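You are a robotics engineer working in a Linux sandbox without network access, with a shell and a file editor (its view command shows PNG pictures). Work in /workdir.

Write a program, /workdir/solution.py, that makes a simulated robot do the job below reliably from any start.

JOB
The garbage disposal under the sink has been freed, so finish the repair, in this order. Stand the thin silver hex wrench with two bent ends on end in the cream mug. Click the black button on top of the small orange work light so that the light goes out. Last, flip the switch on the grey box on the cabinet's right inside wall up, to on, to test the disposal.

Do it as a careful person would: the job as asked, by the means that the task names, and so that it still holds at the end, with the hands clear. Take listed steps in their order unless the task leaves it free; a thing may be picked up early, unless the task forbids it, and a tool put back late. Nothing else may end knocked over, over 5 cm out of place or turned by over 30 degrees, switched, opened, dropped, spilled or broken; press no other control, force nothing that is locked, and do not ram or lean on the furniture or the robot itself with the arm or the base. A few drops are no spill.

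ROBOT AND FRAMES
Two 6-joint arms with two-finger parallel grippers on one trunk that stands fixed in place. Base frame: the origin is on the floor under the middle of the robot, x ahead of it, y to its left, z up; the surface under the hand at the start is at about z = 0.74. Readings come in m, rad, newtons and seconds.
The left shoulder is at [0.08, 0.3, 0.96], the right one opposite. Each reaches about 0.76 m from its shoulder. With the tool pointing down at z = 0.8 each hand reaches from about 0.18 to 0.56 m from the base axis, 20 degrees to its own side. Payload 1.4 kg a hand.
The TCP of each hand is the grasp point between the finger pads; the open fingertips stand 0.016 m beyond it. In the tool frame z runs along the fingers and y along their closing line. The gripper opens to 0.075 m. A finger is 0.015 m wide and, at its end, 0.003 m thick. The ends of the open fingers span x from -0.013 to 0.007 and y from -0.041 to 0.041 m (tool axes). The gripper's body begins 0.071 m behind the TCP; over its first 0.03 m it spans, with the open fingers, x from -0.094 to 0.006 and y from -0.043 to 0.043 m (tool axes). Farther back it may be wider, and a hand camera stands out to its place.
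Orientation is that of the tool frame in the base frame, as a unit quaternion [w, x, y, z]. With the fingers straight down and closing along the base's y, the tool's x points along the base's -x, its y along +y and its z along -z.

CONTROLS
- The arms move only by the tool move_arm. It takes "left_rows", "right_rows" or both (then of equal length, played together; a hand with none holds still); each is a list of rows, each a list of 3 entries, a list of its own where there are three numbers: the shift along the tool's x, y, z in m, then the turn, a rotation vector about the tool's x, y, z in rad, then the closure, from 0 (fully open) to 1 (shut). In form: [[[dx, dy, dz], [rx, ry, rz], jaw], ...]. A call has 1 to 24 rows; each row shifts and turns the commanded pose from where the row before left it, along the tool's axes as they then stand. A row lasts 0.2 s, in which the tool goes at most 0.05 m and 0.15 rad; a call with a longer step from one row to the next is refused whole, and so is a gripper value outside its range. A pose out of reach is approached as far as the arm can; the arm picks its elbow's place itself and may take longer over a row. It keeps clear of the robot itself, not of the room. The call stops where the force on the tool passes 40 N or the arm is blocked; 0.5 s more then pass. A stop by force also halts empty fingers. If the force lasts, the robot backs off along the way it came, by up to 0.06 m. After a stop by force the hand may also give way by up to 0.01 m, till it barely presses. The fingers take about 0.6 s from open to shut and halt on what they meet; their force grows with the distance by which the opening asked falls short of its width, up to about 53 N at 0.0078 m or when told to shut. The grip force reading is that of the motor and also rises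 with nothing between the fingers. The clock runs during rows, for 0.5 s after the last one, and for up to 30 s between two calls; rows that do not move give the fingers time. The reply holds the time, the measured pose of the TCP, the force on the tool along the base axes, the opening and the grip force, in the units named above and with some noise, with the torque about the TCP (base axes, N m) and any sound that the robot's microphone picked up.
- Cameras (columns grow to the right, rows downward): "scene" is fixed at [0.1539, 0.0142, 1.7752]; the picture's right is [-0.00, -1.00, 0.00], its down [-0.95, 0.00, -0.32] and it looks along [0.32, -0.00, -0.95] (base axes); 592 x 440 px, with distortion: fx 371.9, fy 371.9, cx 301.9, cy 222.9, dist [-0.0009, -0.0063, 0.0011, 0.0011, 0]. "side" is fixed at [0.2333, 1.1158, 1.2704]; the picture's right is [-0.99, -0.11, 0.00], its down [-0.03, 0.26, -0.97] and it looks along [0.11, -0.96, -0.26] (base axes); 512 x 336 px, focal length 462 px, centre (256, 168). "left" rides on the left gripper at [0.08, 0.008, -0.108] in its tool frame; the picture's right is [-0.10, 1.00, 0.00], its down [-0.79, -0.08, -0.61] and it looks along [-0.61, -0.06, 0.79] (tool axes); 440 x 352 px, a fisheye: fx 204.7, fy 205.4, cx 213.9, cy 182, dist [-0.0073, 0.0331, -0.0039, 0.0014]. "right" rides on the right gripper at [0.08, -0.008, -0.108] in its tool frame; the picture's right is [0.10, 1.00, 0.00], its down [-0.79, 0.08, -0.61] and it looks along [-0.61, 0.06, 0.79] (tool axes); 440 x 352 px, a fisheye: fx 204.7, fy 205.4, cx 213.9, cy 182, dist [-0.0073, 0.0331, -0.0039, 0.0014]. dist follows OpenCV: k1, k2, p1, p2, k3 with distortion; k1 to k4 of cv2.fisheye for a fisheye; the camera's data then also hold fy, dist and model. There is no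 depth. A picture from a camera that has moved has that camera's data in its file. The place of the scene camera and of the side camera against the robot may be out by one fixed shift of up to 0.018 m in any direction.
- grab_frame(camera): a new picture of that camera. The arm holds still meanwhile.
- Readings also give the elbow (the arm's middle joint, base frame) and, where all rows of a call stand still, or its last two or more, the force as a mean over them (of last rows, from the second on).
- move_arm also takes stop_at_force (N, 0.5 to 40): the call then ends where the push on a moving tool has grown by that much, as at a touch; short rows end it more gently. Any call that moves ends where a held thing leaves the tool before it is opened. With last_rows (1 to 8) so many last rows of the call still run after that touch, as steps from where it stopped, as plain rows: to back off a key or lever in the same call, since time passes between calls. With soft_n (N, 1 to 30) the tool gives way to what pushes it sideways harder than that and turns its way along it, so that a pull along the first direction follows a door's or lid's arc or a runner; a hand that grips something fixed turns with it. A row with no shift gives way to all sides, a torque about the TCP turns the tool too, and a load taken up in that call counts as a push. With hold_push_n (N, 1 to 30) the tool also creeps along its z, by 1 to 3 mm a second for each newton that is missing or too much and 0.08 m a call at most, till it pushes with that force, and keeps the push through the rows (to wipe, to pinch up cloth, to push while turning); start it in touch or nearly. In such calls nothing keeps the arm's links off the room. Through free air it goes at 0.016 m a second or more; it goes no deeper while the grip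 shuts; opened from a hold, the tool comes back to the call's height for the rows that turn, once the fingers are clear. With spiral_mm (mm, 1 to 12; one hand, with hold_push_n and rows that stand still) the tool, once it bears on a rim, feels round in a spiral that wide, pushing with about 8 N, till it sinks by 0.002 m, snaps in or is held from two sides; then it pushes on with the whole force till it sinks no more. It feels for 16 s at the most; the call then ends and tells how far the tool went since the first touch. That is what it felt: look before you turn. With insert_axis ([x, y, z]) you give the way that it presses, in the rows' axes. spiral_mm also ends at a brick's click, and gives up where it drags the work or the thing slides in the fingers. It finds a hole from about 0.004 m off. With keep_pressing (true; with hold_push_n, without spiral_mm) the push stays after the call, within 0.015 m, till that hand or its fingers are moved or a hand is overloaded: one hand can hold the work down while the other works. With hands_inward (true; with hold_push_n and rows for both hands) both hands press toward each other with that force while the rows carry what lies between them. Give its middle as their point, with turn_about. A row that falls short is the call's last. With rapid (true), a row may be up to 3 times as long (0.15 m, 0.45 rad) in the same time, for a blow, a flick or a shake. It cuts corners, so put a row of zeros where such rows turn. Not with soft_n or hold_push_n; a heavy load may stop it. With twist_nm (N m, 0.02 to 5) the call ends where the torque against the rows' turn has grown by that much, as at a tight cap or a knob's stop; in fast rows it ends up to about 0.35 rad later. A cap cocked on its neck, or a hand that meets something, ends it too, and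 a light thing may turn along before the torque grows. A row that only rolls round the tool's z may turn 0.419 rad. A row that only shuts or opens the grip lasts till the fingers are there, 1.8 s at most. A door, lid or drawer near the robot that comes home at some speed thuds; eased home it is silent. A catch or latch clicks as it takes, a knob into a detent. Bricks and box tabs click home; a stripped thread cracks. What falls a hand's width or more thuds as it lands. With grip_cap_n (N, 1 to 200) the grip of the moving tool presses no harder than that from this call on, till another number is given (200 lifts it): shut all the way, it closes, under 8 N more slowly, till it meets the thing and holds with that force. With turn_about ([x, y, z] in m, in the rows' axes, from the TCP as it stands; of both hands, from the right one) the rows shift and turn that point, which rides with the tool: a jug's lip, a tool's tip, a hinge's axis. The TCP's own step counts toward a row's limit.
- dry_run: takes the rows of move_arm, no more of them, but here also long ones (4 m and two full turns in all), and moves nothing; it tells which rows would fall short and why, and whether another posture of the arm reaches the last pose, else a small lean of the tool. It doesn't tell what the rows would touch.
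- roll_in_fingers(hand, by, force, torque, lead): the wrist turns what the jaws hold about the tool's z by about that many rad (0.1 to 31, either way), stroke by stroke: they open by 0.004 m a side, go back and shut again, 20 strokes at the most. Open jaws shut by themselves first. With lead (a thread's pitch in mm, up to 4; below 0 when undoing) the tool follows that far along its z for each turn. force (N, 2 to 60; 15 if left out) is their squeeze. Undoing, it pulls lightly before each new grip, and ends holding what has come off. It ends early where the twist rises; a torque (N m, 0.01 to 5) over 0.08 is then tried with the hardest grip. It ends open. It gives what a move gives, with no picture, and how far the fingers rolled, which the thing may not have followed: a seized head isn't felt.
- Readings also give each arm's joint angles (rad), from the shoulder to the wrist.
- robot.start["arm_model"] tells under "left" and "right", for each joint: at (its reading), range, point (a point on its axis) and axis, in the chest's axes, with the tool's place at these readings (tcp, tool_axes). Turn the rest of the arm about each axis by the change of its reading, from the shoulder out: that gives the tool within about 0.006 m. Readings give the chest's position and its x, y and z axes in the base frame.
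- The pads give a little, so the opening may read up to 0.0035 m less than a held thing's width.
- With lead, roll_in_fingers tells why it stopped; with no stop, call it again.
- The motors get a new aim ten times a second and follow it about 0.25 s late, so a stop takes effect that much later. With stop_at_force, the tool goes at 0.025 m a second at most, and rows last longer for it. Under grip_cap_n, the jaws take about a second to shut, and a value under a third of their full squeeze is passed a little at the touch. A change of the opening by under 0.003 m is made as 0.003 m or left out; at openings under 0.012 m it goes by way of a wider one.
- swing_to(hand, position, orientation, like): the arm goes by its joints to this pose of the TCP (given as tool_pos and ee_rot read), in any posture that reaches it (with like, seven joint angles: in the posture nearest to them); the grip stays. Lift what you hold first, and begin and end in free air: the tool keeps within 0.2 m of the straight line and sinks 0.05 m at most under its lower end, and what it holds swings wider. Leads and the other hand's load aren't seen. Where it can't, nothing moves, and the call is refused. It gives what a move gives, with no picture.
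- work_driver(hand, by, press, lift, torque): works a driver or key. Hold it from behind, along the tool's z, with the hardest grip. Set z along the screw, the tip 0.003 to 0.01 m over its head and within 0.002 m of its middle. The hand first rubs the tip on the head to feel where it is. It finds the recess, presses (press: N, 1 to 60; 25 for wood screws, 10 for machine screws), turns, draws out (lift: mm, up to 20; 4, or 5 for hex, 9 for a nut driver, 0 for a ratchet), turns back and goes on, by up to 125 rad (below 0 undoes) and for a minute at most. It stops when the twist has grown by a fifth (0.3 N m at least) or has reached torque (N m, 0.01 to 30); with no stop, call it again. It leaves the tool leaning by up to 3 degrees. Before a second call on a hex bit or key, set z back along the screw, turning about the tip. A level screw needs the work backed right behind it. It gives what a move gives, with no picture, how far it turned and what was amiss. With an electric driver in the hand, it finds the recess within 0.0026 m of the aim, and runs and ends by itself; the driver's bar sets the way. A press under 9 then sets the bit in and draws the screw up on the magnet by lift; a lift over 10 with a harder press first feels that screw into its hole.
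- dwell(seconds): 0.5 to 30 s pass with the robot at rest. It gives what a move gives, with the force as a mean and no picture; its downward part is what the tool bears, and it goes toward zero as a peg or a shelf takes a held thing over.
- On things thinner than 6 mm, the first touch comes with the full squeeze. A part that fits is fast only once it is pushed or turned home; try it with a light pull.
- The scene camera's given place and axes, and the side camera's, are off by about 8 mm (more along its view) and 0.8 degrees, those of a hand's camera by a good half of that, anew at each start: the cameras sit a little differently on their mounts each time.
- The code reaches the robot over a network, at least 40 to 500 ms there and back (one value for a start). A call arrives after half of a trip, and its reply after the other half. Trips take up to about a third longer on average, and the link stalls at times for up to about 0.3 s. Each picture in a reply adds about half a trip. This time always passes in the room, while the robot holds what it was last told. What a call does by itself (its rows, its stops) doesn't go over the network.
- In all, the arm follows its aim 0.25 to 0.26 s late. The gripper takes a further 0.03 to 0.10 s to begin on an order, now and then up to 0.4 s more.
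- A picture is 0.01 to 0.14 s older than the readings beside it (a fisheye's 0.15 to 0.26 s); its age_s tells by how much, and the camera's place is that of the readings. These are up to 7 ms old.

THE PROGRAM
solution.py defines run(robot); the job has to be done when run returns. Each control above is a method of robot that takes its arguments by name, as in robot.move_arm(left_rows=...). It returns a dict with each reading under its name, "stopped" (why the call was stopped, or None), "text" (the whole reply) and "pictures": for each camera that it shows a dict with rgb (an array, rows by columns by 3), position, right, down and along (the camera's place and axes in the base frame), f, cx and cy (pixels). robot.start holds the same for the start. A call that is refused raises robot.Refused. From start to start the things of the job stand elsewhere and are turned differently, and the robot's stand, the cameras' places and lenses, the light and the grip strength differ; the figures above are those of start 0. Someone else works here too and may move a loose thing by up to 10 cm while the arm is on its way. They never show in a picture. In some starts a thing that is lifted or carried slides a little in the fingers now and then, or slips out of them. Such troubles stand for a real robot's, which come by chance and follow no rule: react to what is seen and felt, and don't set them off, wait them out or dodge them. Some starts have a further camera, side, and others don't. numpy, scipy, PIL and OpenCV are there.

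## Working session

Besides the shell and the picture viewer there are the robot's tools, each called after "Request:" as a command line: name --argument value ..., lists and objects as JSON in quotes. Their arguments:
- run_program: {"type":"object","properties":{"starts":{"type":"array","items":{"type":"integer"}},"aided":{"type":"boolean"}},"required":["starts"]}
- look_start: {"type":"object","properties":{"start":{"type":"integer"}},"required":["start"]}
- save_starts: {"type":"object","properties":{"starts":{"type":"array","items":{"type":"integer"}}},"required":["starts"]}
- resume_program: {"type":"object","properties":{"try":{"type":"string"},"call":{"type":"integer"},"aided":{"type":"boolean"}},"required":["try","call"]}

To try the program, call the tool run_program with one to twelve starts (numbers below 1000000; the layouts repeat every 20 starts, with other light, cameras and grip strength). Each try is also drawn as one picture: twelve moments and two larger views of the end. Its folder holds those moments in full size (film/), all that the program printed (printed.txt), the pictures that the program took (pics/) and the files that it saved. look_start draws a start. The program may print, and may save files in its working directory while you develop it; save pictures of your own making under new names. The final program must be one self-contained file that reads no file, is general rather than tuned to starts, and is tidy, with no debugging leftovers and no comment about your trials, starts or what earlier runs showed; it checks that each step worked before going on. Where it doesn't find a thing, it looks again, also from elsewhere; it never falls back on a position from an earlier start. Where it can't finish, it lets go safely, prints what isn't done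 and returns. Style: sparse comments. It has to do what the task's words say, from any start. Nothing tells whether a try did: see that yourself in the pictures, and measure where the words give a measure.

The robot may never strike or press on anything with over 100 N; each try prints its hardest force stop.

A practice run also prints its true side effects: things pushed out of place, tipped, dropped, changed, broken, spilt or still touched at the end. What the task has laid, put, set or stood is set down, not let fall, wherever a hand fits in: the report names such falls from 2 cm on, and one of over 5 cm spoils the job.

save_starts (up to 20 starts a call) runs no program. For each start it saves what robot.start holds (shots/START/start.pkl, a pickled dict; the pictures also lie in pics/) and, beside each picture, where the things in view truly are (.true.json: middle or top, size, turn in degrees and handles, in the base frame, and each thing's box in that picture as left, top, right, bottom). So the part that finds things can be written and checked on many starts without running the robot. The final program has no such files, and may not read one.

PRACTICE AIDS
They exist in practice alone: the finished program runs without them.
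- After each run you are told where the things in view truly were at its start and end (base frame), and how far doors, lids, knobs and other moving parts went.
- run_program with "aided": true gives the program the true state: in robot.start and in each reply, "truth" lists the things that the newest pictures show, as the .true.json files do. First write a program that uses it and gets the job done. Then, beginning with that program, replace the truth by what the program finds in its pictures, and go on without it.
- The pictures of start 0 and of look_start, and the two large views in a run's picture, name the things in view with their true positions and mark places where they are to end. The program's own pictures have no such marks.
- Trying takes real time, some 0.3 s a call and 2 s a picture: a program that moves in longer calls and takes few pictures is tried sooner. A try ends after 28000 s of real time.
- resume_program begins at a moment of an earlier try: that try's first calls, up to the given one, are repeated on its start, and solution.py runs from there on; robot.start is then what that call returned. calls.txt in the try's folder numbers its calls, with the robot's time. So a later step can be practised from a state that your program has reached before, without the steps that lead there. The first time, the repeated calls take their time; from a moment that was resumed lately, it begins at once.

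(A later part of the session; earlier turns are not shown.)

```bash
cd /workdir/dev; cat p6_light.py p7_flip.py p8_main.py slip.py; ls ../runs/030_start316; cat ../runs/030_start316/printed.txt; cat ../runs/030_start316/dbg.txt | cut -c1-200 | head -80
```

```text
# ---------------------------------------------------------------- step 2: the work light

def hover_over_button(job, button):
    """Bring a hand close over the button, following the light where it has been moved."""
    (hand, frame), height, close = best_press(job.room, button), 0.08, False
    for _ in range(10):
        arm, pose = job.only(hand), placed(button + height * UP, frame, TIP)
        if close:
            arm.settle(pose, TIP, 0.004)
        else:
            arm.travel(pose, 0.075)
        found = job.sight("light", arm.look(), button, 0.13)
        if not found and height > 0.1:
            break
        if not found:
            height += 0.025
            continue
        off, button = norm(found[0][:2] - button[:2]), found[0]
        if off > 0.045:
            (hand, frame), height, close = best_press(job.room, button), 0.08, False
        elif close and off < 0.01:
            return arm, frame, button
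        elif not close:
            # The camera of a leaning hand hangs low and would see the button edge on.
            height, close = np.interp(frame[2, 2], [-0.75, -0.4], [0.035, 0.085]), True
    raise Lost("the work light is not where it was")


def press_button(job, button, most):
    """Press ever harder, up to the given force, till the button clicks."""
    arm, frame, button = hover_over_button(job, button)
    clicks = job.clicks
    arm.settle(placed(button + 0.014 * UP, frame, TIP), TIP, 0.0015, 0.0)
    arm.sink(button, TIP, 0.014)
    start, touch = arm.command(), arm.point(TIP)
    for force in np.arange(2.0, most, 2.0):
        if job.clicks > clicks or norm(arm.point(TIP) - touch) > 0.01 or arm.steer(start + arm.give(TIP, -force * UP)):
            break
    arm.play([lifted(arm.pose(), 0.01), lifted(arm.pose(), 0.06)], pace=0.02)


def click_light(job):
    button = job.locate("light")[0]
    lit, clicks = job.scene, job.clicks
    for force in (12, 16, 20, 26, 32, 38):
        try:
            press_button(job, button, force)
        except Lost as reason:
            print(f"Starting over, as {reason}.")
        job.survey()
        button = job.locate("light")[0]
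        if dimming(lit, job.scene, button) > (0.002 if (job.clicks - clicks) % 2 else 0.008):
            return
    raise Trouble("the light stays on")


# ---------------------------------------------------------------- step 3: the switch

def see_switch(job, arm, doubt, angle=OFF):
    """Correct the cabinet's place from the hand's camera; returns the picture, or None if the switch does not show."""
    view = arm.look()
    pivot, axes, score = fit_switch(view, *job.room.cabinet, doubt, angle)
    if score < 0.4:
        return None
    job.room.cabinet = pivot, axes
    return view


def push_up(arm, flick, cabinet, force, draw):
    """Lift the lever from under it. Drawing back a little keeps it from jamming, which a stretched arm needs most."""
    under = flick.posture(cabinet, 0.0, 0.004)
    arm.reach(under, flick.contact, 0.002, tries=4)
    draw = max(draw, np.interp(under[2] - CRANK, [0.35, 0.7], [0.003, 0.0]))
    push = flick.posture(cabinet, flick.short(cabinet) + draw, 0.0) - under
    push += arm.give(flick.contact, force * (UP - 0.35 * cabinet[1][:, 0]))
    commands = np.linspace(arm.command(), arm.command() + push, int(force / 2.7) + 1)[1:]
    if not arm.play([forward(arm.hand, bounded(q)) for q in commands]):
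        arm.relax()


def come_under(arm, flick, cabinet):
    """Bring the finger in well below the lever; returns the command that holds it there, or None."""
    for back in (0.012, 0.0):
        goal = flick.posture(cabinet, back)
        if arm.reach(goal, flick.contact, 0.003, tries=3) or arm.miss(goal, flick.contact) > 0.008:
            return None
    return arm.command()


def lift_lever(job, arm, flick, pushes):
    """Push the lever up, each time harder, till it gives, and draw back."""
    room, clicks, below = job.room, job.clicks, None
    for back, within, doubt in ((0.05, 0.005, 0.015), (0.022, 0.002, 0.008)):
        if arm.reach(flick.posture(room.cabinet, back), flick.contact, within, max(flick.opening, 0.035)):
            break
        if not see_switch(job, arm, doubt):
            break
    else:
        arm.grip(flick.opening)
        below = come_under(arm, flick, room.cabinet)
    for push in pushes if below is not None else ():
        push_up(arm, flick, room.cabinet, *push)
        if job.clicks > clicks or arm.point(flick.contact)[2] > room.cabinet[0][2] or arm.steer(below):
            break
    if all(arm.shift(-0.05 * flick.ahead, 0.008) for _ in range(3)):
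        raise Trouble("the hand is caught at the switch")
    arm.settle(flick.stand_off(room.cabinet, 0.08), flick.contact, 0.02)


def face_switch(job):
    """Bring a hand before the switch; returns it and the way to lift the lever."""
    room = job.room
    for cabinet, doubt in itertools.product(job.cabinets[:3], (0.04, 0.08)):
        room.cabinet = cabinet[:2]
        flick = best_flick(room, SIDE)
        if not np.isfinite(flick.merit(room)):
            continue
        arm = job.only(flick.hand)
        for back, doubt in ((0.12 + doubt, doubt), (0.10, 0.02)):
            arm.travel(flick.stand_off(room.cabinet, back), 0.072)
            if not see_switch(job, arm, doubt):
                break
            flick = best_flick(room, [arm.hand])
        else:
            return arm, flick
    room.cabinet = job.cabinets[0][:2]
    raise Trouble("the switch is nowhere to be seen")


def flip_switch(job):
    arm, flick = face_switch(job)
    arm.travel(flick.stand_off(job.room.cabinet, 0.08), 0.072)
    pushes = itertools.cycle(zip(range(10, 38, 3), [0.0] * 5 + [0.003, 0.0, 0.0015, 0.0, 0.0]))
    for _ in range(6):
        lift_lever(job, arm, flick, itertools.islice(pushes, 5))
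        arm.grip(0.072)
        view = see_switch(job, arm, 0.012, None)
        if view and lever_is_up(view, *job.room.cabinet) > 0.3:
            return
    raise Trouble("the switch stays off")


def let_go(job):
    """Lay down what is held and take the hands clear."""
    for arm in job.arms.values():
        try:
            if arm.held:
                arm.withdraw()
                lay_wrench(job, arm)
            arm.park()
        except (Trouble, job.robot.Refused) as reason:
            print(f"The {arm.hand} arm stays where it is: {reason}.")


def run(robot):
    job = Job(robot)
    steps = [("stand the wrench in the mug", stand_wrench), ("click the work light off", click_light),
             ("flip the disposal switch on", flip_switch)]
    try:
        for arm in job.arms.values():
            arm.shift(0.08 * UP)
        job.survey()
        while steps:
            steps[0][1](job)
            steps.pop(0)
    except (Trouble, robot.Refused) as reason:
        print(f"Stopped, as {reason}. Not done: {'; '.join(name for name, _ in steps)}.")
    let_go(job)

_play = Arm.play
_SL = dict(n=0, done=False)
def _splay(self, poses, opening=None, pace=0.049):
    """Drop the wrench part of the way along the first carry."""
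    if self.held and not _SL['done'] and len(poses) > 4:
        _SL['done'] = True
        part = np.random.default_rng(int(1e5 * abs(self.job.cabinets[0][0][1]))).uniform(0.1, 1.0)
        k = max(1, min(len(poses) - 1, int(part * len(poses))))
        _play(self, poses[:k], opening, pace)
        z = [0, 0, 0]
        self.job.call('move_arm', **{self.hand + '_rows': [[z, z, 0.75]] * 3 + [[z, z, 1.0]] * 2})
        _say('FAKE drop %.2f at' % part, _mm(self.p))
        return _play(self, poses[k:], opening, pace)
    return _play(self, poses, opening, pace)
Arm.play = _splay
calls.pkl
calls.txt
dbg.txt
film
film.png
log.pkl
pics
printed.txt
solution.py
Starting over, as the wrench slipped out of the fingers.
Stopped, as the wrench is nowhere to be seen. Not done: stand the wrench in the mug; click the work light off; flip the disposal switch on.
 #0 find_cabinet [('767,-435,1040', np.float64(0.65)), ('837,-501,1040', np.float64(0.44))]
 15.5 -- travel left 227,472,1040  6.8s
 18.4 -- travel right 227,-472,1040  7.4s
 18.4 #1 find_mug 0.84 at 285,-128,835 off  err 2,30,0  8.2s
 18.4 #2 find_button 0.58 at 609,129,827 off  err -2,33,0  12.3s
 18.4 #3 find_bowl 0.83 at 496,-179,808 off    3.3s
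 18.4 #4 find_wrench 0.67 at 509,38,743 off  err -1,32,0 yaw 153 tw 1 24.9s
 18.4 -- choose right end 333 angle 14 reach 88 1.3s
 50.0 -- travel right 453,66,855  72.0s
 50.0 #5 find_wrench hand 0.82 at 513,8,750 off 4,-30,7 err 3,2,7 yaw 153 tw 1 6.5s
 50.0 -- choose right end 333 angle 14 reach 88 0.3s
 62.5 -- reach right left 0,1,-1  30.6s
 62.5 #6 find_wrench hand 0.84 at 513,8,743 off 0,0,0 err 3,2,0 yaw 150 tw 1 3.9s
 62.5 -- choose right end 330 angle 14 reach 88 0.0s
 71.8 -- reach right left 0,0,0  18.8s
 79.1 -- sink left 0,0,6 F [-3.6 -3.9  4.1] 15.1s
 80.4 -- grip 0.000 -> 0.0059 3.7s
 82.4 #7 measure hand 0.49 [0.244 0.088 3.142 0.   ] -> [ 0.255  0.088  3.097 -0.011] {'centre': [0.504, -0.003, 0.755], 'tilt': 1, 'foot_top_z': [0.751, 0.759]}
 85.9 -- take_wrench  176.0s
 93.2    MOVED offset hex wrench 26,267,-896 yaw 105.0 -165.0
 93.2     heard: thud, thud
 93.2 FAKE drop 0.71 at 360,-191,942
 95.8 !! travel the wrench slipped out of the fingers
 95.8 !! hover_over_mug the wrench slipped out of the fingers
101.1 -- travel right 227,-472,1040  9.5s
101.1 #8 find_mug 0.83 at 285,-128,835 off  err 3,30,0  4.0s
101.1 #9 find_button 0.56 at 609,129,826 off  err -2,33,-1  3.6s
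101.1 #10 find_bowl 0.83 at 496,-179,808 off    1.5s
101.1 -- new_in_mouth 0.018 0.0s
101.1 #11 find_wrench 0.40 at 361,-294,743 off  err -25,-362,740 yaw 69 tw -1 14.7s
123.9 -- travel left 101,537,1040  47.1s
126.0 -- travel right 101,-537,1040  6.0s
126.0 #12 find_mug 0.84 at 285,-128,835 off  err 3,30,0  3.2s
126.0 #13 find_button 0.54 at 609,128,827 off  err -2,32,0  4.1s
126.0 #14 find_bowl 0.82 at 496,-179,808 off    1.5s
126.0 #15 find_wrench 0.36 at 361,-293,743 off  err -25,-361,740 yaw 63 tw -1 14.4s
150.1 -- travel left 227,472,1040  54.2s
153.9 -- travel right 361,-293,1000  10.7s
153.9 #16 find_wrench hand 0.44 at 376,-329,697 off 15,-36,-46 err -10,-397,694 yaw 30 tw 1 7.4s
164.4 -- travel right 227,-472,1040  24.7s
166.9 -- travel left 330,300,1000  7.6s
166.9 #17 find_wrench hand 0.37 at 468,339,771 off 138,39,28 err 82,271,768 yaw 12 tw 1 7.7s
177.0 -- travel left 330,100,1000  23.2s
177.0 #18 find_wrench hand 0.30 at 265,204,762 off -65,104,19 err -121,136,759 yaw 105 tw -1 7.7s
188.8 -- travel left 227,472,1040  26.6s
192.5 -- travel right 330,-100,1000  10.0s
192.5 #19 find_wrench hand 0.34 at 296,-174,710 off -34,-74,-33 err -90,-242,707 yaw 129 tw 1 9.8s
202.8 -- travel right 330,-300,1000  20.3s
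202.8 #20 find_wrench hand 0.47 at 374,-325,697 off 44,-25,-46 err -12,-393,694 yaw 66 tw -1 7.4s
213.3 -- travel right 227,-472,1040  21.9s
216.2 -- travel left 500,300,1000  7.1s
216.2 #21 find_wrench hand 0.36 at 586,337,762 off 86,37,19 err 200,269,759 yaw 6 tw 1 5.4s
224.2 -- travel left 459,119,1000  18.2s
224.2 #22 find_wrench hand 0.46 at 666,18,752 off 166,-82,9 err 280,-50,749 yaw 54 tw 1 5.2s
233.7 -- travel left 227,472,1040  23.3s
237.2 -- travel right 459,-119,1000  9.4s
237.2 #23 find_wrench hand 0.35 at 458,-163,776 off -42,-63,33 err 72,-231,773 yaw 117 tw 1 7.2s
247.0 -- travel right 500,-300,1000  19.7s
247.0 #24 find_wrench hand 0.36 at 416,-383,780 off -84,-83,37 err 30,-451,777 yaw 36 tw 1 7.1s
247.0 !! stand_wrench the wrench is nowhere to be seen
257.5 -- travel right 227,-472,1040  19.5s
257.5 end 825s
```

View /workdir/runs/030_start316/film.png

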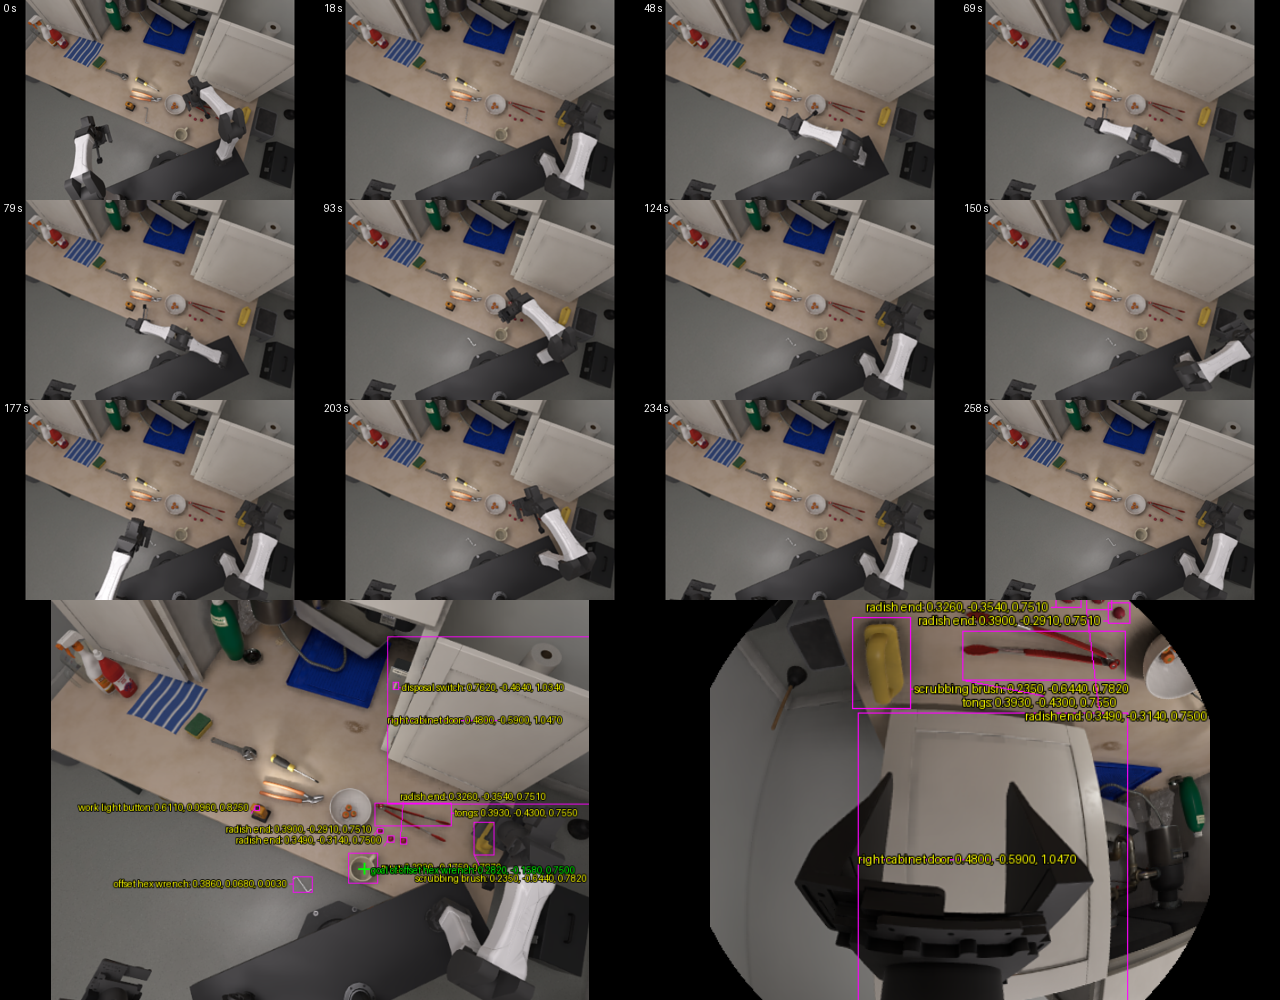

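```bash
cd /workdir/dev; cat p1_geom.py
```

```text
"""Stand the hex wrench in the mug, click the work light off, flip the disposal switch on."""
import itertools
import re
import time
from collections import namedtuple
from functools import partial

import cv2
import numpy as np
from scipy import ndimage
from scipy.optimize import least_squares, minimize
from scipy.spatial.transform import Rotation

TABLE = 0.74
UP = np.array([0.0, 0.0, 1.0])
SIDE = {"left": 1.0, "right": -1.0}

# Sizes of the things, in metres.
SHAFT, LEG, ROD = 0.111, 0.028, 0.003
MUG_R, MUG_TOP, MUG_FLOOR = 0.0372, TABLE + 0.095, TABLE + 0.008
BUTTON_R, BUTTON_TOP = 0.0065, TABLE + 0.087
BOWL_R, BOWL_TOP = 0.074, TABLE + 0.067
CLUTTER_TOP, SWITCH_Z = TABLE + 0.03, TABLE + 0.30

# Points of the hand in the tool frame.
TIP = np.array([0.002, 0.0, 0.016])
PINCH = np.array([0.002, 0.0, 0.013])


class Trouble(Exception):
    """A step cannot go on."""


class Lost(Trouble):
    """A thing is not where it was; the step can begin again."""


def rx(a):
    c, s = np.cos(a), np.sin(a)
    return np.array([[1, 0, 0], [0, c, -s], [0, s, c]])


def ry(a):
    c, s = np.cos(a), np.sin(a)
    return np.array([[c, 0, s], [0, 1, 0], [-s, 0, c]])


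def rz(a):
    c, s = np.cos(a), np.sin(a)
    return np.array([[c, -s, 0], [s, c, 0], [0, 0, 1]])


def turn(vector):
    return cv2.Rodrigues(np.asarray(vector, float))[0]


def rotvec(matrix):
    return Rotation.from_matrix(matrix).as_rotvec()


def norm(v):
    return np.linalg.norm(v, axis=-1)


def wrap(a):
    return (a + np.pi) % (2 * np.pi) - np.pi


def heading(a):
    return np.array([np.cos(a), np.sin(a), 0.0])


def tool_frame(yaw, tilt, roll=0.0):
    """Fingers swung up from straight down by tilt toward yaw; the camera is then underneath."""
    return rz(yaw) @ ry(np.pi - tilt) @ rz(roll)


def lifted(pose, by):
    return pose[0] + by * UP, pose[1]


def drawn_back(pose, height):
    """The pose so much higher, back along the fingers."""
    return pose[0] + height * pose[1][:, 2] / pose[1][2, 2], pose[1]


def placed(point, frame, offset):
    """The TCP pose that puts a point of the tool at a point of the room."""
    return point - frame @ offset, frame


# ---------------------------------------------------------------- kinematics

Q_LOW = np.array([-2.0, -1.535, 0.245, -1.535, -1.535, -2.059])
Q_HIGH = np.array([2.0, 2.059, 3.054, 1.535, 1.535, 2.059])
UPPER, FORE, CRANK, NECK = 0.264, np.hypot(0.245, 0.06), np.arctan2(0.06, 0.245), 0.074
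WRIST = np.array([-0.044, 0.0, -0.1663])
FLANGE = ry(np.pi / 2)
STIFFNESS = np.array([80.0, 80.0, 80.0, 10.0, 10.0, 10.0])


def root(hand):
    return np.array([0.06, 0.3 * SIDE[hand], 0.96])


def chain(hand, q):
    """Origins and frames of shoulder, elbow, wrist pitch, wrist centre and tool."""
    swing = rz(q[0])
    shoulder = root(hand) + 0.02 * swing[:, 0]
    upper = swing @ ry(q[1])
    elbow = shoulder + UPPER * upper[:, 2]
    fore = swing @ ry(q[1] + q[2] - np.pi / 2)
    pitch = elbow + fore @ [0.245, 0, 0.06]
    neck = fore @ ry(q[3])
    wrist = pitch + NECK * neck[:, 0]
    tool = neck @ rz(q[4]) @ rx(q[5]) @ FLANGE
    return (shoulder, upper), (elbow, fore), (pitch, neck), (wrist, neck), (wrist - tool @ WRIST, tool)


def forward(hand, q):
    return chain(hand, q)[-1]


def inverse(hand, p, frame, least_bend=None):
    """Joint angles for a TCP pose, or None; with least_bend the arm stops short of a pose that is too far."""
    w = p + frame @ WRIST - root(hand)
    swing = np.arctan2(w[1], w[0])
    m = rz(-swing) @ frame @ FLANGE.T
    yaw, pitch = np.arcsin(np.clip(m[1, 0], -1, 1)), np.arctan2(-m[2, 0], m[0, 0])
    rest = (ry(pitch) @ rz(yaw)).T @ m
    r, z = np.hypot(w[0], w[1]) - 0.02 - NECK * np.cos(pitch), w[2] + NECK * np.sin(pitch)
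    c = (r * r + z * z - UPPER ** 2 - FORE ** 2) / (2 * UPPER * FORE)
    if least_bend is not None:
        c = min(c, np.cos(least_bend))
    if abs(c) > 1:
        return None
    bend = np.arccos(c)
    lift = np.arctan2(r, z) - np.arctan2(FORE * np.sin(bend), UPPER + FORE * np.cos(bend))
    q = np.array([swing, lift, bend + CRANK, wrap(pitch - lift - bend - CRANK + np.pi / 2), yaw,
                  np.arctan2(rest[2, 1], rest[1, 1])])
    return q if slack(q) >= 0 else None


def slack(q):
    return min((q - Q_LOW).min(), (Q_HIGH - q).min())


def jacobian(hand, q, offset):
    def at(v):
        p, frame = forward(hand, v)
        return p + frame @ offset
    return np.array([(at(q + d) - at(q - d)) / 2e-4 for d in np.eye(6) * 1e-4]).T


# ---------------------------------------------------------------- collision model

FINGER_BALLS = np.array([[-0.006, 0.004, -0.016, 0.011], [-0.012, 0.006, -0.042, 0.017],
                         [-0.046, 0.003, -0.051, 0.014], [-0.084, 0.003, -0.058, 0.011]])
HAND_BALLS = np.array([[x, y, -0.088, 0.019] for x in (-0.012, -0.044, -0.076) for y in (-0.026, 0.026)]
                      + [[-0.044, 0, -0.12, 0.036], [-0.044, 0, -0.166, 0.036], [0.015, 0, -0.12, 0.01],
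                         [0.04, 0, -0.12, 0.01], [0.062, 0, -0.12, 0.01], [0.089, 0, -0.12, 0.021]])
LINK_BALLS = (np.array([[0, 0, z, 0.042] for z in (0.0, 0.07, 0.14, 0.2, 0.264)]),
              np.array([[x, 0, 0.06, 0.038] for x in (0.04, 0.09, 0.14, 0.19)]),
              np.array([[0, 0, 0, 0.044]]), np.array([[0, 0, 0.066, 0.042]]))
ARM_BALL_COUNT, CAMERA_BALL = 9, 22
TIP_BALLS, NECK_BALLS = [-8, -4], [-7, -3]

# The cabinet about the switch's pivot (x inward, y left, z up): low and high corners of boxes.
CABINET = np.array([[[-0.082, -0.075, -0.3], [-0.06, -0.024, 0.32]],
                    [[-0.06, -0.075, -0.3], [0.5, -0.036, 0.32]],
                    [[-0.126, -0.29, -0.3], [-0.09, -0.062, 0.32]],
                    [[-0.142, -0.53, -0.3], [-0.09, -0.29, 0.32]],
                    [[-0.11, -0.075, 0.29], [0.5, 0.86, 0.5]],
                    [[-0.13, 0.78, -0.3], [0.5, 1.3, 0.32]],
                    [[0.12, -0.075, -0.3], [0.5, 0.86, 0.32]],
                    [[-0.003, -0.036, -0.058], [0.12, 0.036, 0.058]]])
TRUNK = np.array([[[-0.1, -0.42, 0.79], [0.172, 0.42, 0.874]], [[-0.07, -0.04, 0.86], [0.03, 0.04, 1.9]]])


def balls(hand, q, opening=0.075, load=None):
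    """Spheres (x, y, z, r) that cover the arm, the hand and what it holds."""
    fingers = [np.c_[FINGER_BALLS[:, 0], s * (FINGER_BALLS[:, 1] + opening / 2), FINGER_BALLS[:, 2:]] for s in (-1, 1)]
    tool = np.vstack([HAND_BALLS] + ([] if load is None else [load.balls()]) + fingers)
    return np.vstack([np.c_[b[:, :3] @ frame.T + p, b[:, 3]]
                      for b, (p, frame) in zip(LINK_BALLS + (tool,), chain(hand, q))])


def box_distance(points, boxes):
    d = np.maximum(boxes[None, :, 0] - points[:, None], points[:, None] - boxes[None, :, 1])
    return (norm(np.maximum(d, 0)) + np.minimum(d.max(2), 0)).min(1)


def slab_distance(across, above):
    return np.hypot(np.maximum(across, 0), np.maximum(above, 0)) + np.minimum(np.maximum(across, above), 0)


class Room:
    """What the arms must keep off."""
    MIDDLE, RADIUS, STEP = np.array([0.42, 0.0, TABLE]), 0.6, 0.004

    def __init__(self):
        self.cabinet = None
        self.posts = {}
        self.arms = {}
        self.bare = np.zeros((2 * round(self.RADIUS / self.STEP) + 1,) * 2)

    def bareness(self, points):
        """How far the table is known to be bare round these points."""
        cell = np.rint((points[..., :2] - self.MIDDLE[:2] + self.RADIUS) / self.STEP).astype(int)
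        cell = cell.clip(0, len(self.bare) - 1)
        return self.bare[cell[..., 1], cell[..., 0]]

    def nudge(self, by):
        """Shift what the scene camera showed to where a hand's camera has it."""
        self.posts = {name: (top + by * [1, 1, 0], radius) for name, (top, radius) in self.posts.items()}
        self.bare = shifted(self.bare, *(-by[:2] / self.STEP))

    def over_clutter(self, spheres):
        return (slab_distance(self.bareness(spheres[:, :3]), spheres[:, 2] - CLUTTER_TOP) - spheres[:, 3]).min()

    def gaps(self, hand, spheres, skip=(), floor=TABLE):
        p = spheres[:, :3]
        pivot, axes = self.cabinet
        d = np.minimum(p[:, 2] - floor, box_distance((p - pivot) @ axes, CABINET))
        for name, (top, radius) in self.posts.items():
            if name not in skip:
                d = np.minimum(d, slab_distance(norm(p[:, :2] - top[:2]) - radius, p[:, 2] - top[2]))
        for name, other in self.arms.items():
            if name != hand:
                d = np.minimum(d, (norm(p[:, None] - other[None, :, :3]) - other[None, :, 3]).min(1))
        trunk, own = box_distance(p, TRUNK), np.vstack([spheres[:4], np.r_[root(hand) - 0.06 * UP, 0.05]])
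        trunk[CAMERA_BALL] += 0.01
        body = np.minimum(trunk, (norm(p[:, None] - own[None, :, :3]) - own[None, :, 3]).min(1))
        body[:ARM_BALL_COUNT] = np.inf
        return np.minimum(d, body) - spheres[:, 3]


def between(hand, a, b, straight):
    """Postures from a to b, by the joints or with the TCP on a straight line."""
    pa, pb = forward(hand, a)[0], forward(hand, b)[0]
    count = int(max(np.abs(b - a).max() / 0.05, norm(pb - pa) / 0.015)) + 2
    path = [a + t * (b - a) for t in np.linspace(0, 1, count)]
    if straight:
        path = [a] + [inverse(hand, pa + t * (pb - pa), forward(hand, q)[1])
                      for t, q in zip(np.linspace(0, 1, count)[1:-1], path[1:-1])] + [b]
        if any(q is None for q in path) or np.abs(np.diff(path, axis=0)).max() > 0.2:
            return None
    return path


def find_path(room, hand, start, goal, opening, load):
    """Postures from start to goal that keep off the room and above the things on the table; None if there are none."""
    def gaps(q):
        return room.gaps(hand, balls(hand, q, opening, load), floor=TABLE + 0.06)

    def leg(a, b, need):
        for straight in (True, False):
            path = between(hand, a, b, straight)
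            if path and all((gaps(q) >= need).all() for q in path[1:-1]):
                return path
        return None

    rng = np.random.default_rng(0)
    for margin in (0.04, 0.025, 0.012):
        need = np.minimum(margin, np.minimum(gaps(start), gaps(goal)) - 0.003)
        path = leg(start, goal, need)
        if path:
            return path
        for spread in np.linspace(0.1, 0.9, 150):
            via = (start + goal) / 2 + spread * rng.normal(size=6) * [0.6, 0.8, 0.8, 1, 0.5, 0.5]
            via = np.clip(via, Q_LOW + 0.15, Q_HIGH - 0.2)
            first = gaps(via).min() > margin and leg(start, via, need)
            second = first and leg(via, goal, need)
            if second:
                return first + second[1:]
    return None
```

```bash
cd /workdir/dev; cat p2a_view.py p2b_switch.py
```

```text
# ---------------------------------------------------------------- pictures

# Kinds of edge: the weight of any contrast, then of red, green and blue rising toward the inside of an outline.
ANY_EDGE = np.array([1.0, 0, 0, 0])
BRIGHTER = np.array([0, 1.0, 1.0, 1.0]) / 3
DARKER = -BRIGHTER
YELLOWER = np.array([0.4, 0.8, 0.8, -1.6])
REDDER = np.array([0, 0.5, 0, -0.5])
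GREENER = np.array([0.4, -1.6, 3.3, -1.7])

# From the logarithms of red, green and blue to brightness, redness and yellowness.
TONES = np.array([[1 / 3, 1, 0.5], [1 / 3, -1, 0.5], [1 / 3, 0, -1]], np.float32)


class View:
    """A picture with its camera."""

    def __init__(self, picture):
        self.rgb = np.asarray(picture["rgb"], np.uint8)
        self.p = np.array(picture["position"], float)
        u, _, v = np.linalg.svd(np.array([picture["right"], picture["down"], picture["along"]], float).T)
        self.frame = u @ v
        self.focal = np.array([picture["f"], picture.get("fy", picture["f"])])
        self.centre = np.array([picture["cx"], picture["cy"]])
        self.fisheye = picture.get("model") == "fisheye"
        self.dist = np.array(picture.get("dist", np.zeros(5)), float)
        self.log = np.log(self.rgb.astype(np.float32) + 12)
        self.hidden = np.zeros(self.rgb.shape[:2], np.float32)
        self.blur(0.7)

    def blur(self, width):
        smooth = cv2.GaussianBlur(self.log, (0, 0), width) * np.float32(np.hypot(width, 0.7))
        self.slopes = [np.gradient(smooth, axis=axis) for axis in (1, 0)]

    def pix(self, points):
        local = (np.asarray(points, float) - self.p) @ self.frame
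        x, y, z, k = local[..., 0], local[..., 1], local[..., 2], self.dist
        if self.fisheye:
            r = np.hypot(x, y) + 1e-12
            angle = np.arctan2(r, z)
            s = np.minimum(angle * angle, 2.5)
            gain = angle * (1 + s * (k[0] + s * (k[1] + s * (k[2] + s * k[3])))) / r
            x, y = x * gain, y * gain
        else:
            x, y = x / np.maximum(z, 1e-3), y / np.maximum(z, 1e-3)
            s = np.minimum(x * x + y * y, 1.5)
            gain = 1 + s * (k[0] + s * (k[1] + s * k[4]))
            x, y = (x * gain + 2 * k[2] * x * y + k[3] * (s + 2 * x * x),
                    y * gain + 2 * k[3] * x * y + k[2] * (s + 2 * y * y))
        return np.stack([x, y], -1) * self.focal + self.centre

    def inside(self, pixels, margin=2):
        ok = ((pixels >= margin) & (pixels <= np.array(self.rgb.shape[1::-1]) - 1 - margin)).all(-1)
        return ok & (norm(pixels - self.centre) < self.focal[0] * 1.03 - margin) if self.fisheye else ok

    def clear(self, points):
        """Whether these points show in the picture, beside the hand's own fingers."""
        pixels = self.pix(points)
        return self.inside(pixels, 3) & (sample(self.hidden, pixels) < 0.1)

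    def hide(self, spheres):
        for pixel, (*centre, radius) in zip(self.pix(spheres[:, :3]), spheres):
            size = (radius + 0.012) * self.focal[0] / norm(centre - self.p)
            cv2.circle(self.hidden, np.int32(pixel).tolist(), int(size), 1, -1)

    def tones(self, points):
        return sample(self.log, self.pix(points)) @ TONES

    def table_tone(self, centre, radius):
        """The commonest warm colour on the table round a place."""
        points = level(centre, radius, radius / 40, TABLE)
        tones = self.tones(points)[self.clear(points)]
        if not len(tones):
            return np.zeros(3, np.float32)
        few = tones[::len(tones) // 200 + 1]
        near = np.exp(-0.5 * (((few[:, None] - tones) / [0.15, 0.025, 0.035]) ** 2).sum(2))
        warm = np.exp(12 * np.minimum(few[:, 1] + few[:, 2] - np.percentile(few[:, 1] + few[:, 2], 75), 0))
        return np.float32(np.average(tones, 0, near[(near.sum(1) * warm).argmax()]))

    def contrast(self, pixels, kind):
        """How strong an edge of the given kind runs along each stroke of pixels (..., point, xy)."""
        across = normals(pixels)
        dx, dy = (sample(slope, pixels).mean(-2) for slope in self.slopes)
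        slope = dx * across[..., :1] + dy * across[..., 1:]
        value = kind[..., 0] * np.sqrt((slope ** 2).mean(-1)) + np.maximum((slope * kind[..., 1:]).sum(-1), 0)
        return value * self.inside(pixels).all(-1)

    def edginess(self, outline, kind=ANY_EDGE, half=0.05):
        """From 0 to 1 for each stroke of an outline in the room: how clearly it lies on an edge."""
        value = self.contrast(self.pix(outline), kind)
        return value / (value + half)

    def snap(self, place, kind, start, spread, reaches):
        """The parameters that lay the strokes place(parameters) on the edges next to them."""
        x = np.array(start, float)
        for reach in reaches:
            pixels = self.pix(place(x))
            across, offsets = normals(pixels), np.linspace(-reach, reach, 25)[:, None]
            value = self.contrast(pixels + (offsets[..., None] * across)[:, :, None], kind)
            value = value * np.exp(-0.5 * (offsets / reach) ** 2)
            best, top = value.argmax(0), value.max(0)
            found, weight = pixels[:, 1] + offsets[best] * across, top / (top + 0.05) * (best % 24 > 0)

            def misses(x):
                return np.r_[weight * ((self.pix(place(x)[:, 1]) - found) * across).sum(1), 0.3 * x / spread]
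            x = least_squares(misses, x, loss="soft_l1", f_scale=0.25, x_scale=spread, max_nfev=25).x
        return x


def normals(pixels):
    along = pixels[..., -1, :] - pixels[..., 0, :]
    return along[..., ::-1] * [-1, 1] / (norm(along)[..., None] + 1e-9)


def sample(image, pixels):
    flat = np.asarray(pixels, np.float32).reshape(-1, 2)
    rows = np.resize(flat, (len(flat) // 1024 + 1, 1024, 2))
    values = cv2.remap(image, rows, None, cv2.INTER_LINEAR, borderMode=cv2.BORDER_REPLICATE)
    return values.reshape((-1,) + image.shape[2:])[:len(flat)].reshape(pixels.shape[:-1] + image.shape[2:])


def strokes(corners, length):
    """A line through the corners, cut into strokes of three points."""
    corners = np.asarray(corners, float)
    parts = [np.linspace(a, b, 6 * max(1, round(norm(b - a) / length)) + 1)[1::2] for a, b in zip(corners, corners[1:])]
    return np.concatenate(parts).reshape(-1, 3, corners.shape[1])


def silhouette(view, corners, length):
    """Strokes round a convex body as this camera sees it, with the inside toward their normals."""
    order = cv2.convexHull(np.float32(view.pix(corners)), returnPoints=False)[:, 0]
    return strokes(corners[np.r_[order, order[0]]], length)


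def level(centre, radius, step, height, yaw=0.0):
    """A square grid of points on a level plane; rows run along yaw."""
    offsets = np.arange(-round(radius / step), round(radius / step) + 1) * step
    along, across = offsets[:, None] * heading(yaw), offsets[:, None] * heading(yaw + np.pi / 2)
    return np.r_[centre[:2], height] + along + across[:, None]


def ring(radius, count):
    """Strokes round a level circle, with the inside toward their normals when seen from above."""
    angles = -np.arange(3 * count) * 2 * np.pi / (3 * count)
    return radius * np.c_[np.cos(angles), np.sin(angles), 0 * angles].reshape(count, 3, 3)


def in_parts(score, tries):
    return np.concatenate([score(part) for part in np.array_split(tries, len(tries) // 3000 + 1)])


def peaks(places, values, apart, count):
    """The best few places that lie well apart."""
    found, values = [], values.astype(float)
    while len(found) < count and np.isfinite(values).any():
        found.append(places[values.argmax()])
        values[norm(places[:, :2] - found[-1][:2]) < apart] = -np.inf
    return found


def moved(points, steps):
    """The points turned and shifted by each row of steps (shift, rotation vector)."""
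    frames = Rotation.from_rotvec(steps[:, 3:6]).as_matrix()
    flat = points.reshape(-1, 3) @ frames.transpose(0, 2, 1) + steps[:, None, :3]
    return flat.reshape((len(steps),) + points.shape)


def climb(score, start, spread, rounds=16, count=160):
    """The best parameters near start and their score, by a narrowing random search."""
    rng = np.random.default_rng(1)
    best = np.array(start, float)
    mean, cover = best, np.diag(np.square(spread))
    for _ in range(rounds):
        tries = np.vstack([best, mean, rng.multivariate_normal(mean, cover, count, method="eigh")])
        values = score(tries)
        top = tries[np.argsort(-values)[:count // 8]]
        cover = 0.3 * cover + 0.7 * (top - mean).T @ (top - mean) / len(top)
        best, mean = top[0], top.mean(0)
    return best, values.max()


def shown(view, parts):
    """The strokes of these (strokes, kind) parts that the camera can see, and their kinds."""
    outline = np.concatenate([part for part, _ in parts])
    kind = np.concatenate([np.tile(kind, (len(part), 1)) for part, kind in parts])
    seen = view.clear(outline).all(1)
    return outline[seen], kind[seen]


def fit_body(view, outline_of, p, axes, spread, start):
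    """Place, axes and score of a body expected at p, laid on the picture's edges from a first shift and turn."""
    x = np.array(start, float)
    for reaches in ((4, 3), (2, 1.5)):
        outline, kind = outline_of(view, p + x[:3], turn(x[3:]) @ axes)
        if len(outline) < 15:
            return p, axes, 0.0
        outline = (outline - p - x[:3]) @ turn(x[3:])
        x = view.snap(lambda x: outline @ turn(x[3:]).T + p + x[:3], kind, x, spread, reaches)
    score = view.edginess(moved(outline, x[None]) + p, kind).mean() - 0.004 * ((x / spread) ** 2).sum()
    return p + x[:3], turn(x[3:]) @ axes, score


def best_of(fits):
    return max(fits, key=lambda fit: fit[-1])


def grid(*axes):
    return np.stack(np.meshgrid(*axes, indexing="ij"), -1).reshape(-1, len(axes))


FINGER = strokes([[-0.0396, 0, -0.0371], [-0.0245, 0, -0.0123], [-0.0059, 0, 0.0128], [0.0016, 0, 0.0144],
                  [0.006, 0.0024, 0.0166], [0.006, 0.0077, -0.0111], [0.006, 0.0134, -0.0255],
                  [0.006, 0.0218, -0.0453]], 0.008)


class HandEye:
    """A hand's camera, set true on the outline of the open fingers."""
    SPREAD = np.array([0.003, 0.003, 0.006, 0.008, 0.008, 0.008])

    def __init__(self, picture, p, frame):
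        view = View(picture)
        self.p, self.frame = frame.T @ (view.p - p), frame.T @ view.frame
        self.error = np.zeros(6)
        self.shots = []

    def learn(self, picture, opening):
        view = View(picture)
        view.p, view.frame = np.zeros(3), np.eye(3)
        finger = FINGER + [0, opening / 2, 0]
        self.shots.append((view, (np.vstack([finger, finger * [1, -1, 1]]) - self.p) @ self.frame))

        def score(steps):
            fit = np.mean([v.edginess(moved(outline, steps)).mean(1) for v, outline in self.shots], 0)
            return fit - 0.002 * ((steps / self.SPREAD) ** 2).sum(1)

        across = np.arange(-0.009, 0.0091, 0.001)
        steps = grid(across, across, np.arange(-0.018, 0.0181, 0.003), [0], [0], [0])
        self.error, value = climb(score, steps[score(steps).argmax()], [0.001, 0.001, 0.002] + [0.005] * 3)
        return value

    def view(self, picture, opening):
        """The picture with its camera set true, and the tool pose at which it was taken."""
        view = View(picture)
        frame = view.frame @ self.frame.T
        view.tool = view.p - frame @ self.p, frame
        view.frame = view.frame @ turn(self.error[3:]).T
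        view.p = view.p - view.frame @ self.error[:3]
        finger = np.vstack([FINGER.reshape(-1, 3), [[0.006, 0.024, -0.06], [0.006, 0.02, -0.1], [-0.04, 0, -0.1]]])
        shapes = [(finger + [0, opening / 2, 0]) * [1, side, 1] for side in (-1, 1)]
        body = np.vstack([grid([0.006], np.linspace(-0.06, 0.06, 7), [-0.055]), grid([0.006], [0.06, -0.06], [-0.15])])
        for shape in shapes + [body]:
            cv2.fillPoly(view.hidden, [np.int32(view.pix(shape @ frame.T + view.tool[0]))], 1)
        view.hidden = cv2.dilate(view.hidden, np.ones((5, 5), np.uint8))
        return view


# ---------------------------------------------------------------- the switch

# About the lever's pivot: x into the cabinet, y to the left, z up.
PLATE = grid([0], [-0.040, 0.030], [-0.054, 0.054])
LABEL = grid([0], [-0.0318, 0.0218], [0.038, 0.0514])
BOX = grid([0.002, 0.0423], [-0.0353, 0.0253], [-0.0495, 0.0495])
LEVER = grid([-0.024, 0], [-0.003, 0.003], [-0.0033, 0.0033])
OFF, ON = np.radians(-25), np.radians(25)


# Edges that tell where the cabinet stands: the mat on its floor, the foot and hinge side of the door, the stile.
MAT = strokes([[0.25, 0.472, -0.29], [0.063, 0.458, -0.29], [0.088, 0.085, -0.29], [0.25, 0.096, -0.29]], 0.06)
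JOINERY = np.concatenate([strokes(line, 0.07) for line in ([[-0.121, -0.07, -0.264], [-0.143, -0.5, -0.264]],
                                                           [[-0.105, -0.0645, 0.15], [-0.105, -0.0645, -0.26]],
                                                           [[-0.064, -0.026, 0.15], [-0.064, -0.026, -0.29]])])


def find_cabinet(view):
    """Likely places of the switch's pivot with the cabinet's axes, best first."""
    outline = np.concatenate([MAT, JOINERY])
    kind = np.repeat([REDDER, DARKER], [len(MAT), len(JOINERY)], 0)

    def score(tries):
        steps = np.c_[tries[:, :2], np.tile([SWITCH_Z, 0, 0], (len(tries), 1)), tries[:, 2]]
        return view.edginess(moved(outline, steps), kind, 0.08).mean(1)

    view.blur(3.0)
    tries = grid(np.arange(0.45, 1.0, 0.016), np.arange(-0.7, 0.7, 0.016), np.radians(np.arange(-72, 73, 4)))
    starts = peaks(tries, in_parts(score, tries), 0.06, 5)
    view.blur(1.2)
    fits = sorted((climb(score, x, [0.008, 0.008, 0.03], 8) for x in starts), key=lambda fit: -fit[1])
    view.blur(0.7)
    return [(np.r_[x[:2], SWITCH_Z], rz(x[2]), value) for x, value in fits]


def switch_outline(view, pivot, axes, angle):
    """The switch's edges that this camera can see; with no angle, all but the lever's."""
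    eye = (view.p - pivot) @ axes

    def around(corners, length):
        return (silhouette(view, corners @ axes.T + pivot, length) - pivot) @ axes

    plate, label, box = around(PLATE, 0.012), around(LABEL, 0.008), around(BOX, 0.012)
    middle = box[:, 1]
    through = eye + (middle - eye) * (eye[0] / (eye[0] - middle[:, 0]))[:, None]
    beside = ((through < PLATE[0] - 0.003) | (through > PLATE[-1] + 0.003))[:, 1:].any(1)
    parts = [(plate, BRIGHTER), (label[label[:, 1, 2] < 0.051], YELLOWER * [2, 1, 1, 1]),
             (box[beside & (middle[:, 0] > 0.04) & (middle[:, 1] > -0.015)], DARKER)]
    if angle is not None:
        lever = around(LEVER @ ry(angle).T, 0.005)
        parts += [(lever[lever[:, 1, 0] < -0.003], YELLOWER)] * 2
    return shown(view, [(part @ axes.T + pivot, kind) for part, kind in parts])


def fit_switch(view, pivot, axes, doubt, angle):
    """Pivot, axes and score of the switch in a hand's picture, within doubt of where it is expected."""
    spread = np.r_[[doubt] * 3, [0.02 + 2 * doubt] * 3]
    outline, kind = switch_outline(view, pivot, axes, angle)
    if len(outline) < 15:
        return pivot, axes, 0.0
    sight = (pivot - view.p) / norm(pivot - view.p)
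    side = np.cross(sight, UP) / norm(np.cross(sight, UP))
    across = np.arange(-doubt, doubt, 0.006 * norm(pivot - view.p) + 0.0005)
    turns = np.linspace(-1, 1, 3 + 2 * (doubt > 0.02)) * min(0.02 + 2.5 * doubt, 0.12)
    steps = grid(across, across, np.linspace(-doubt, doubt, 5), turns)
    steps = np.c_[steps[:, :3] @ [side, np.cross(sight, side), sight], steps[:, 3:] * sight]
    values = in_parts(lambda part: view.edginess(moved(outline - pivot, part) + pivot, kind).mean(1), steps)
    values -= 0.004 * ((steps / spread) ** 2).sum(1)
    return best_of(fit_body(view, partial(switch_outline, angle=angle), pivot, axes, spread, start)
                   for start in steps[np.argsort(-values)[[0, 1, 3, 8]]])


def lever_is_up(view, pivot, axes):
    lever = silhouette(view, LEVER @ ry(ON).T @ axes.T + pivot, 0.005)
    lever = lever[((lever[:, 1] - pivot) @ axes[:, 0] < -0.012) & view.clear(lever).all(1)]
    nudges = grid(*[[-0.001, 0, 0.001]] * 3)[:, None, None]
    return view.edginess(lever + nudges, YELLOWER * [0, 1, 1, 1]).mean(1).max() if len(lever) > 2 else 0.0
```

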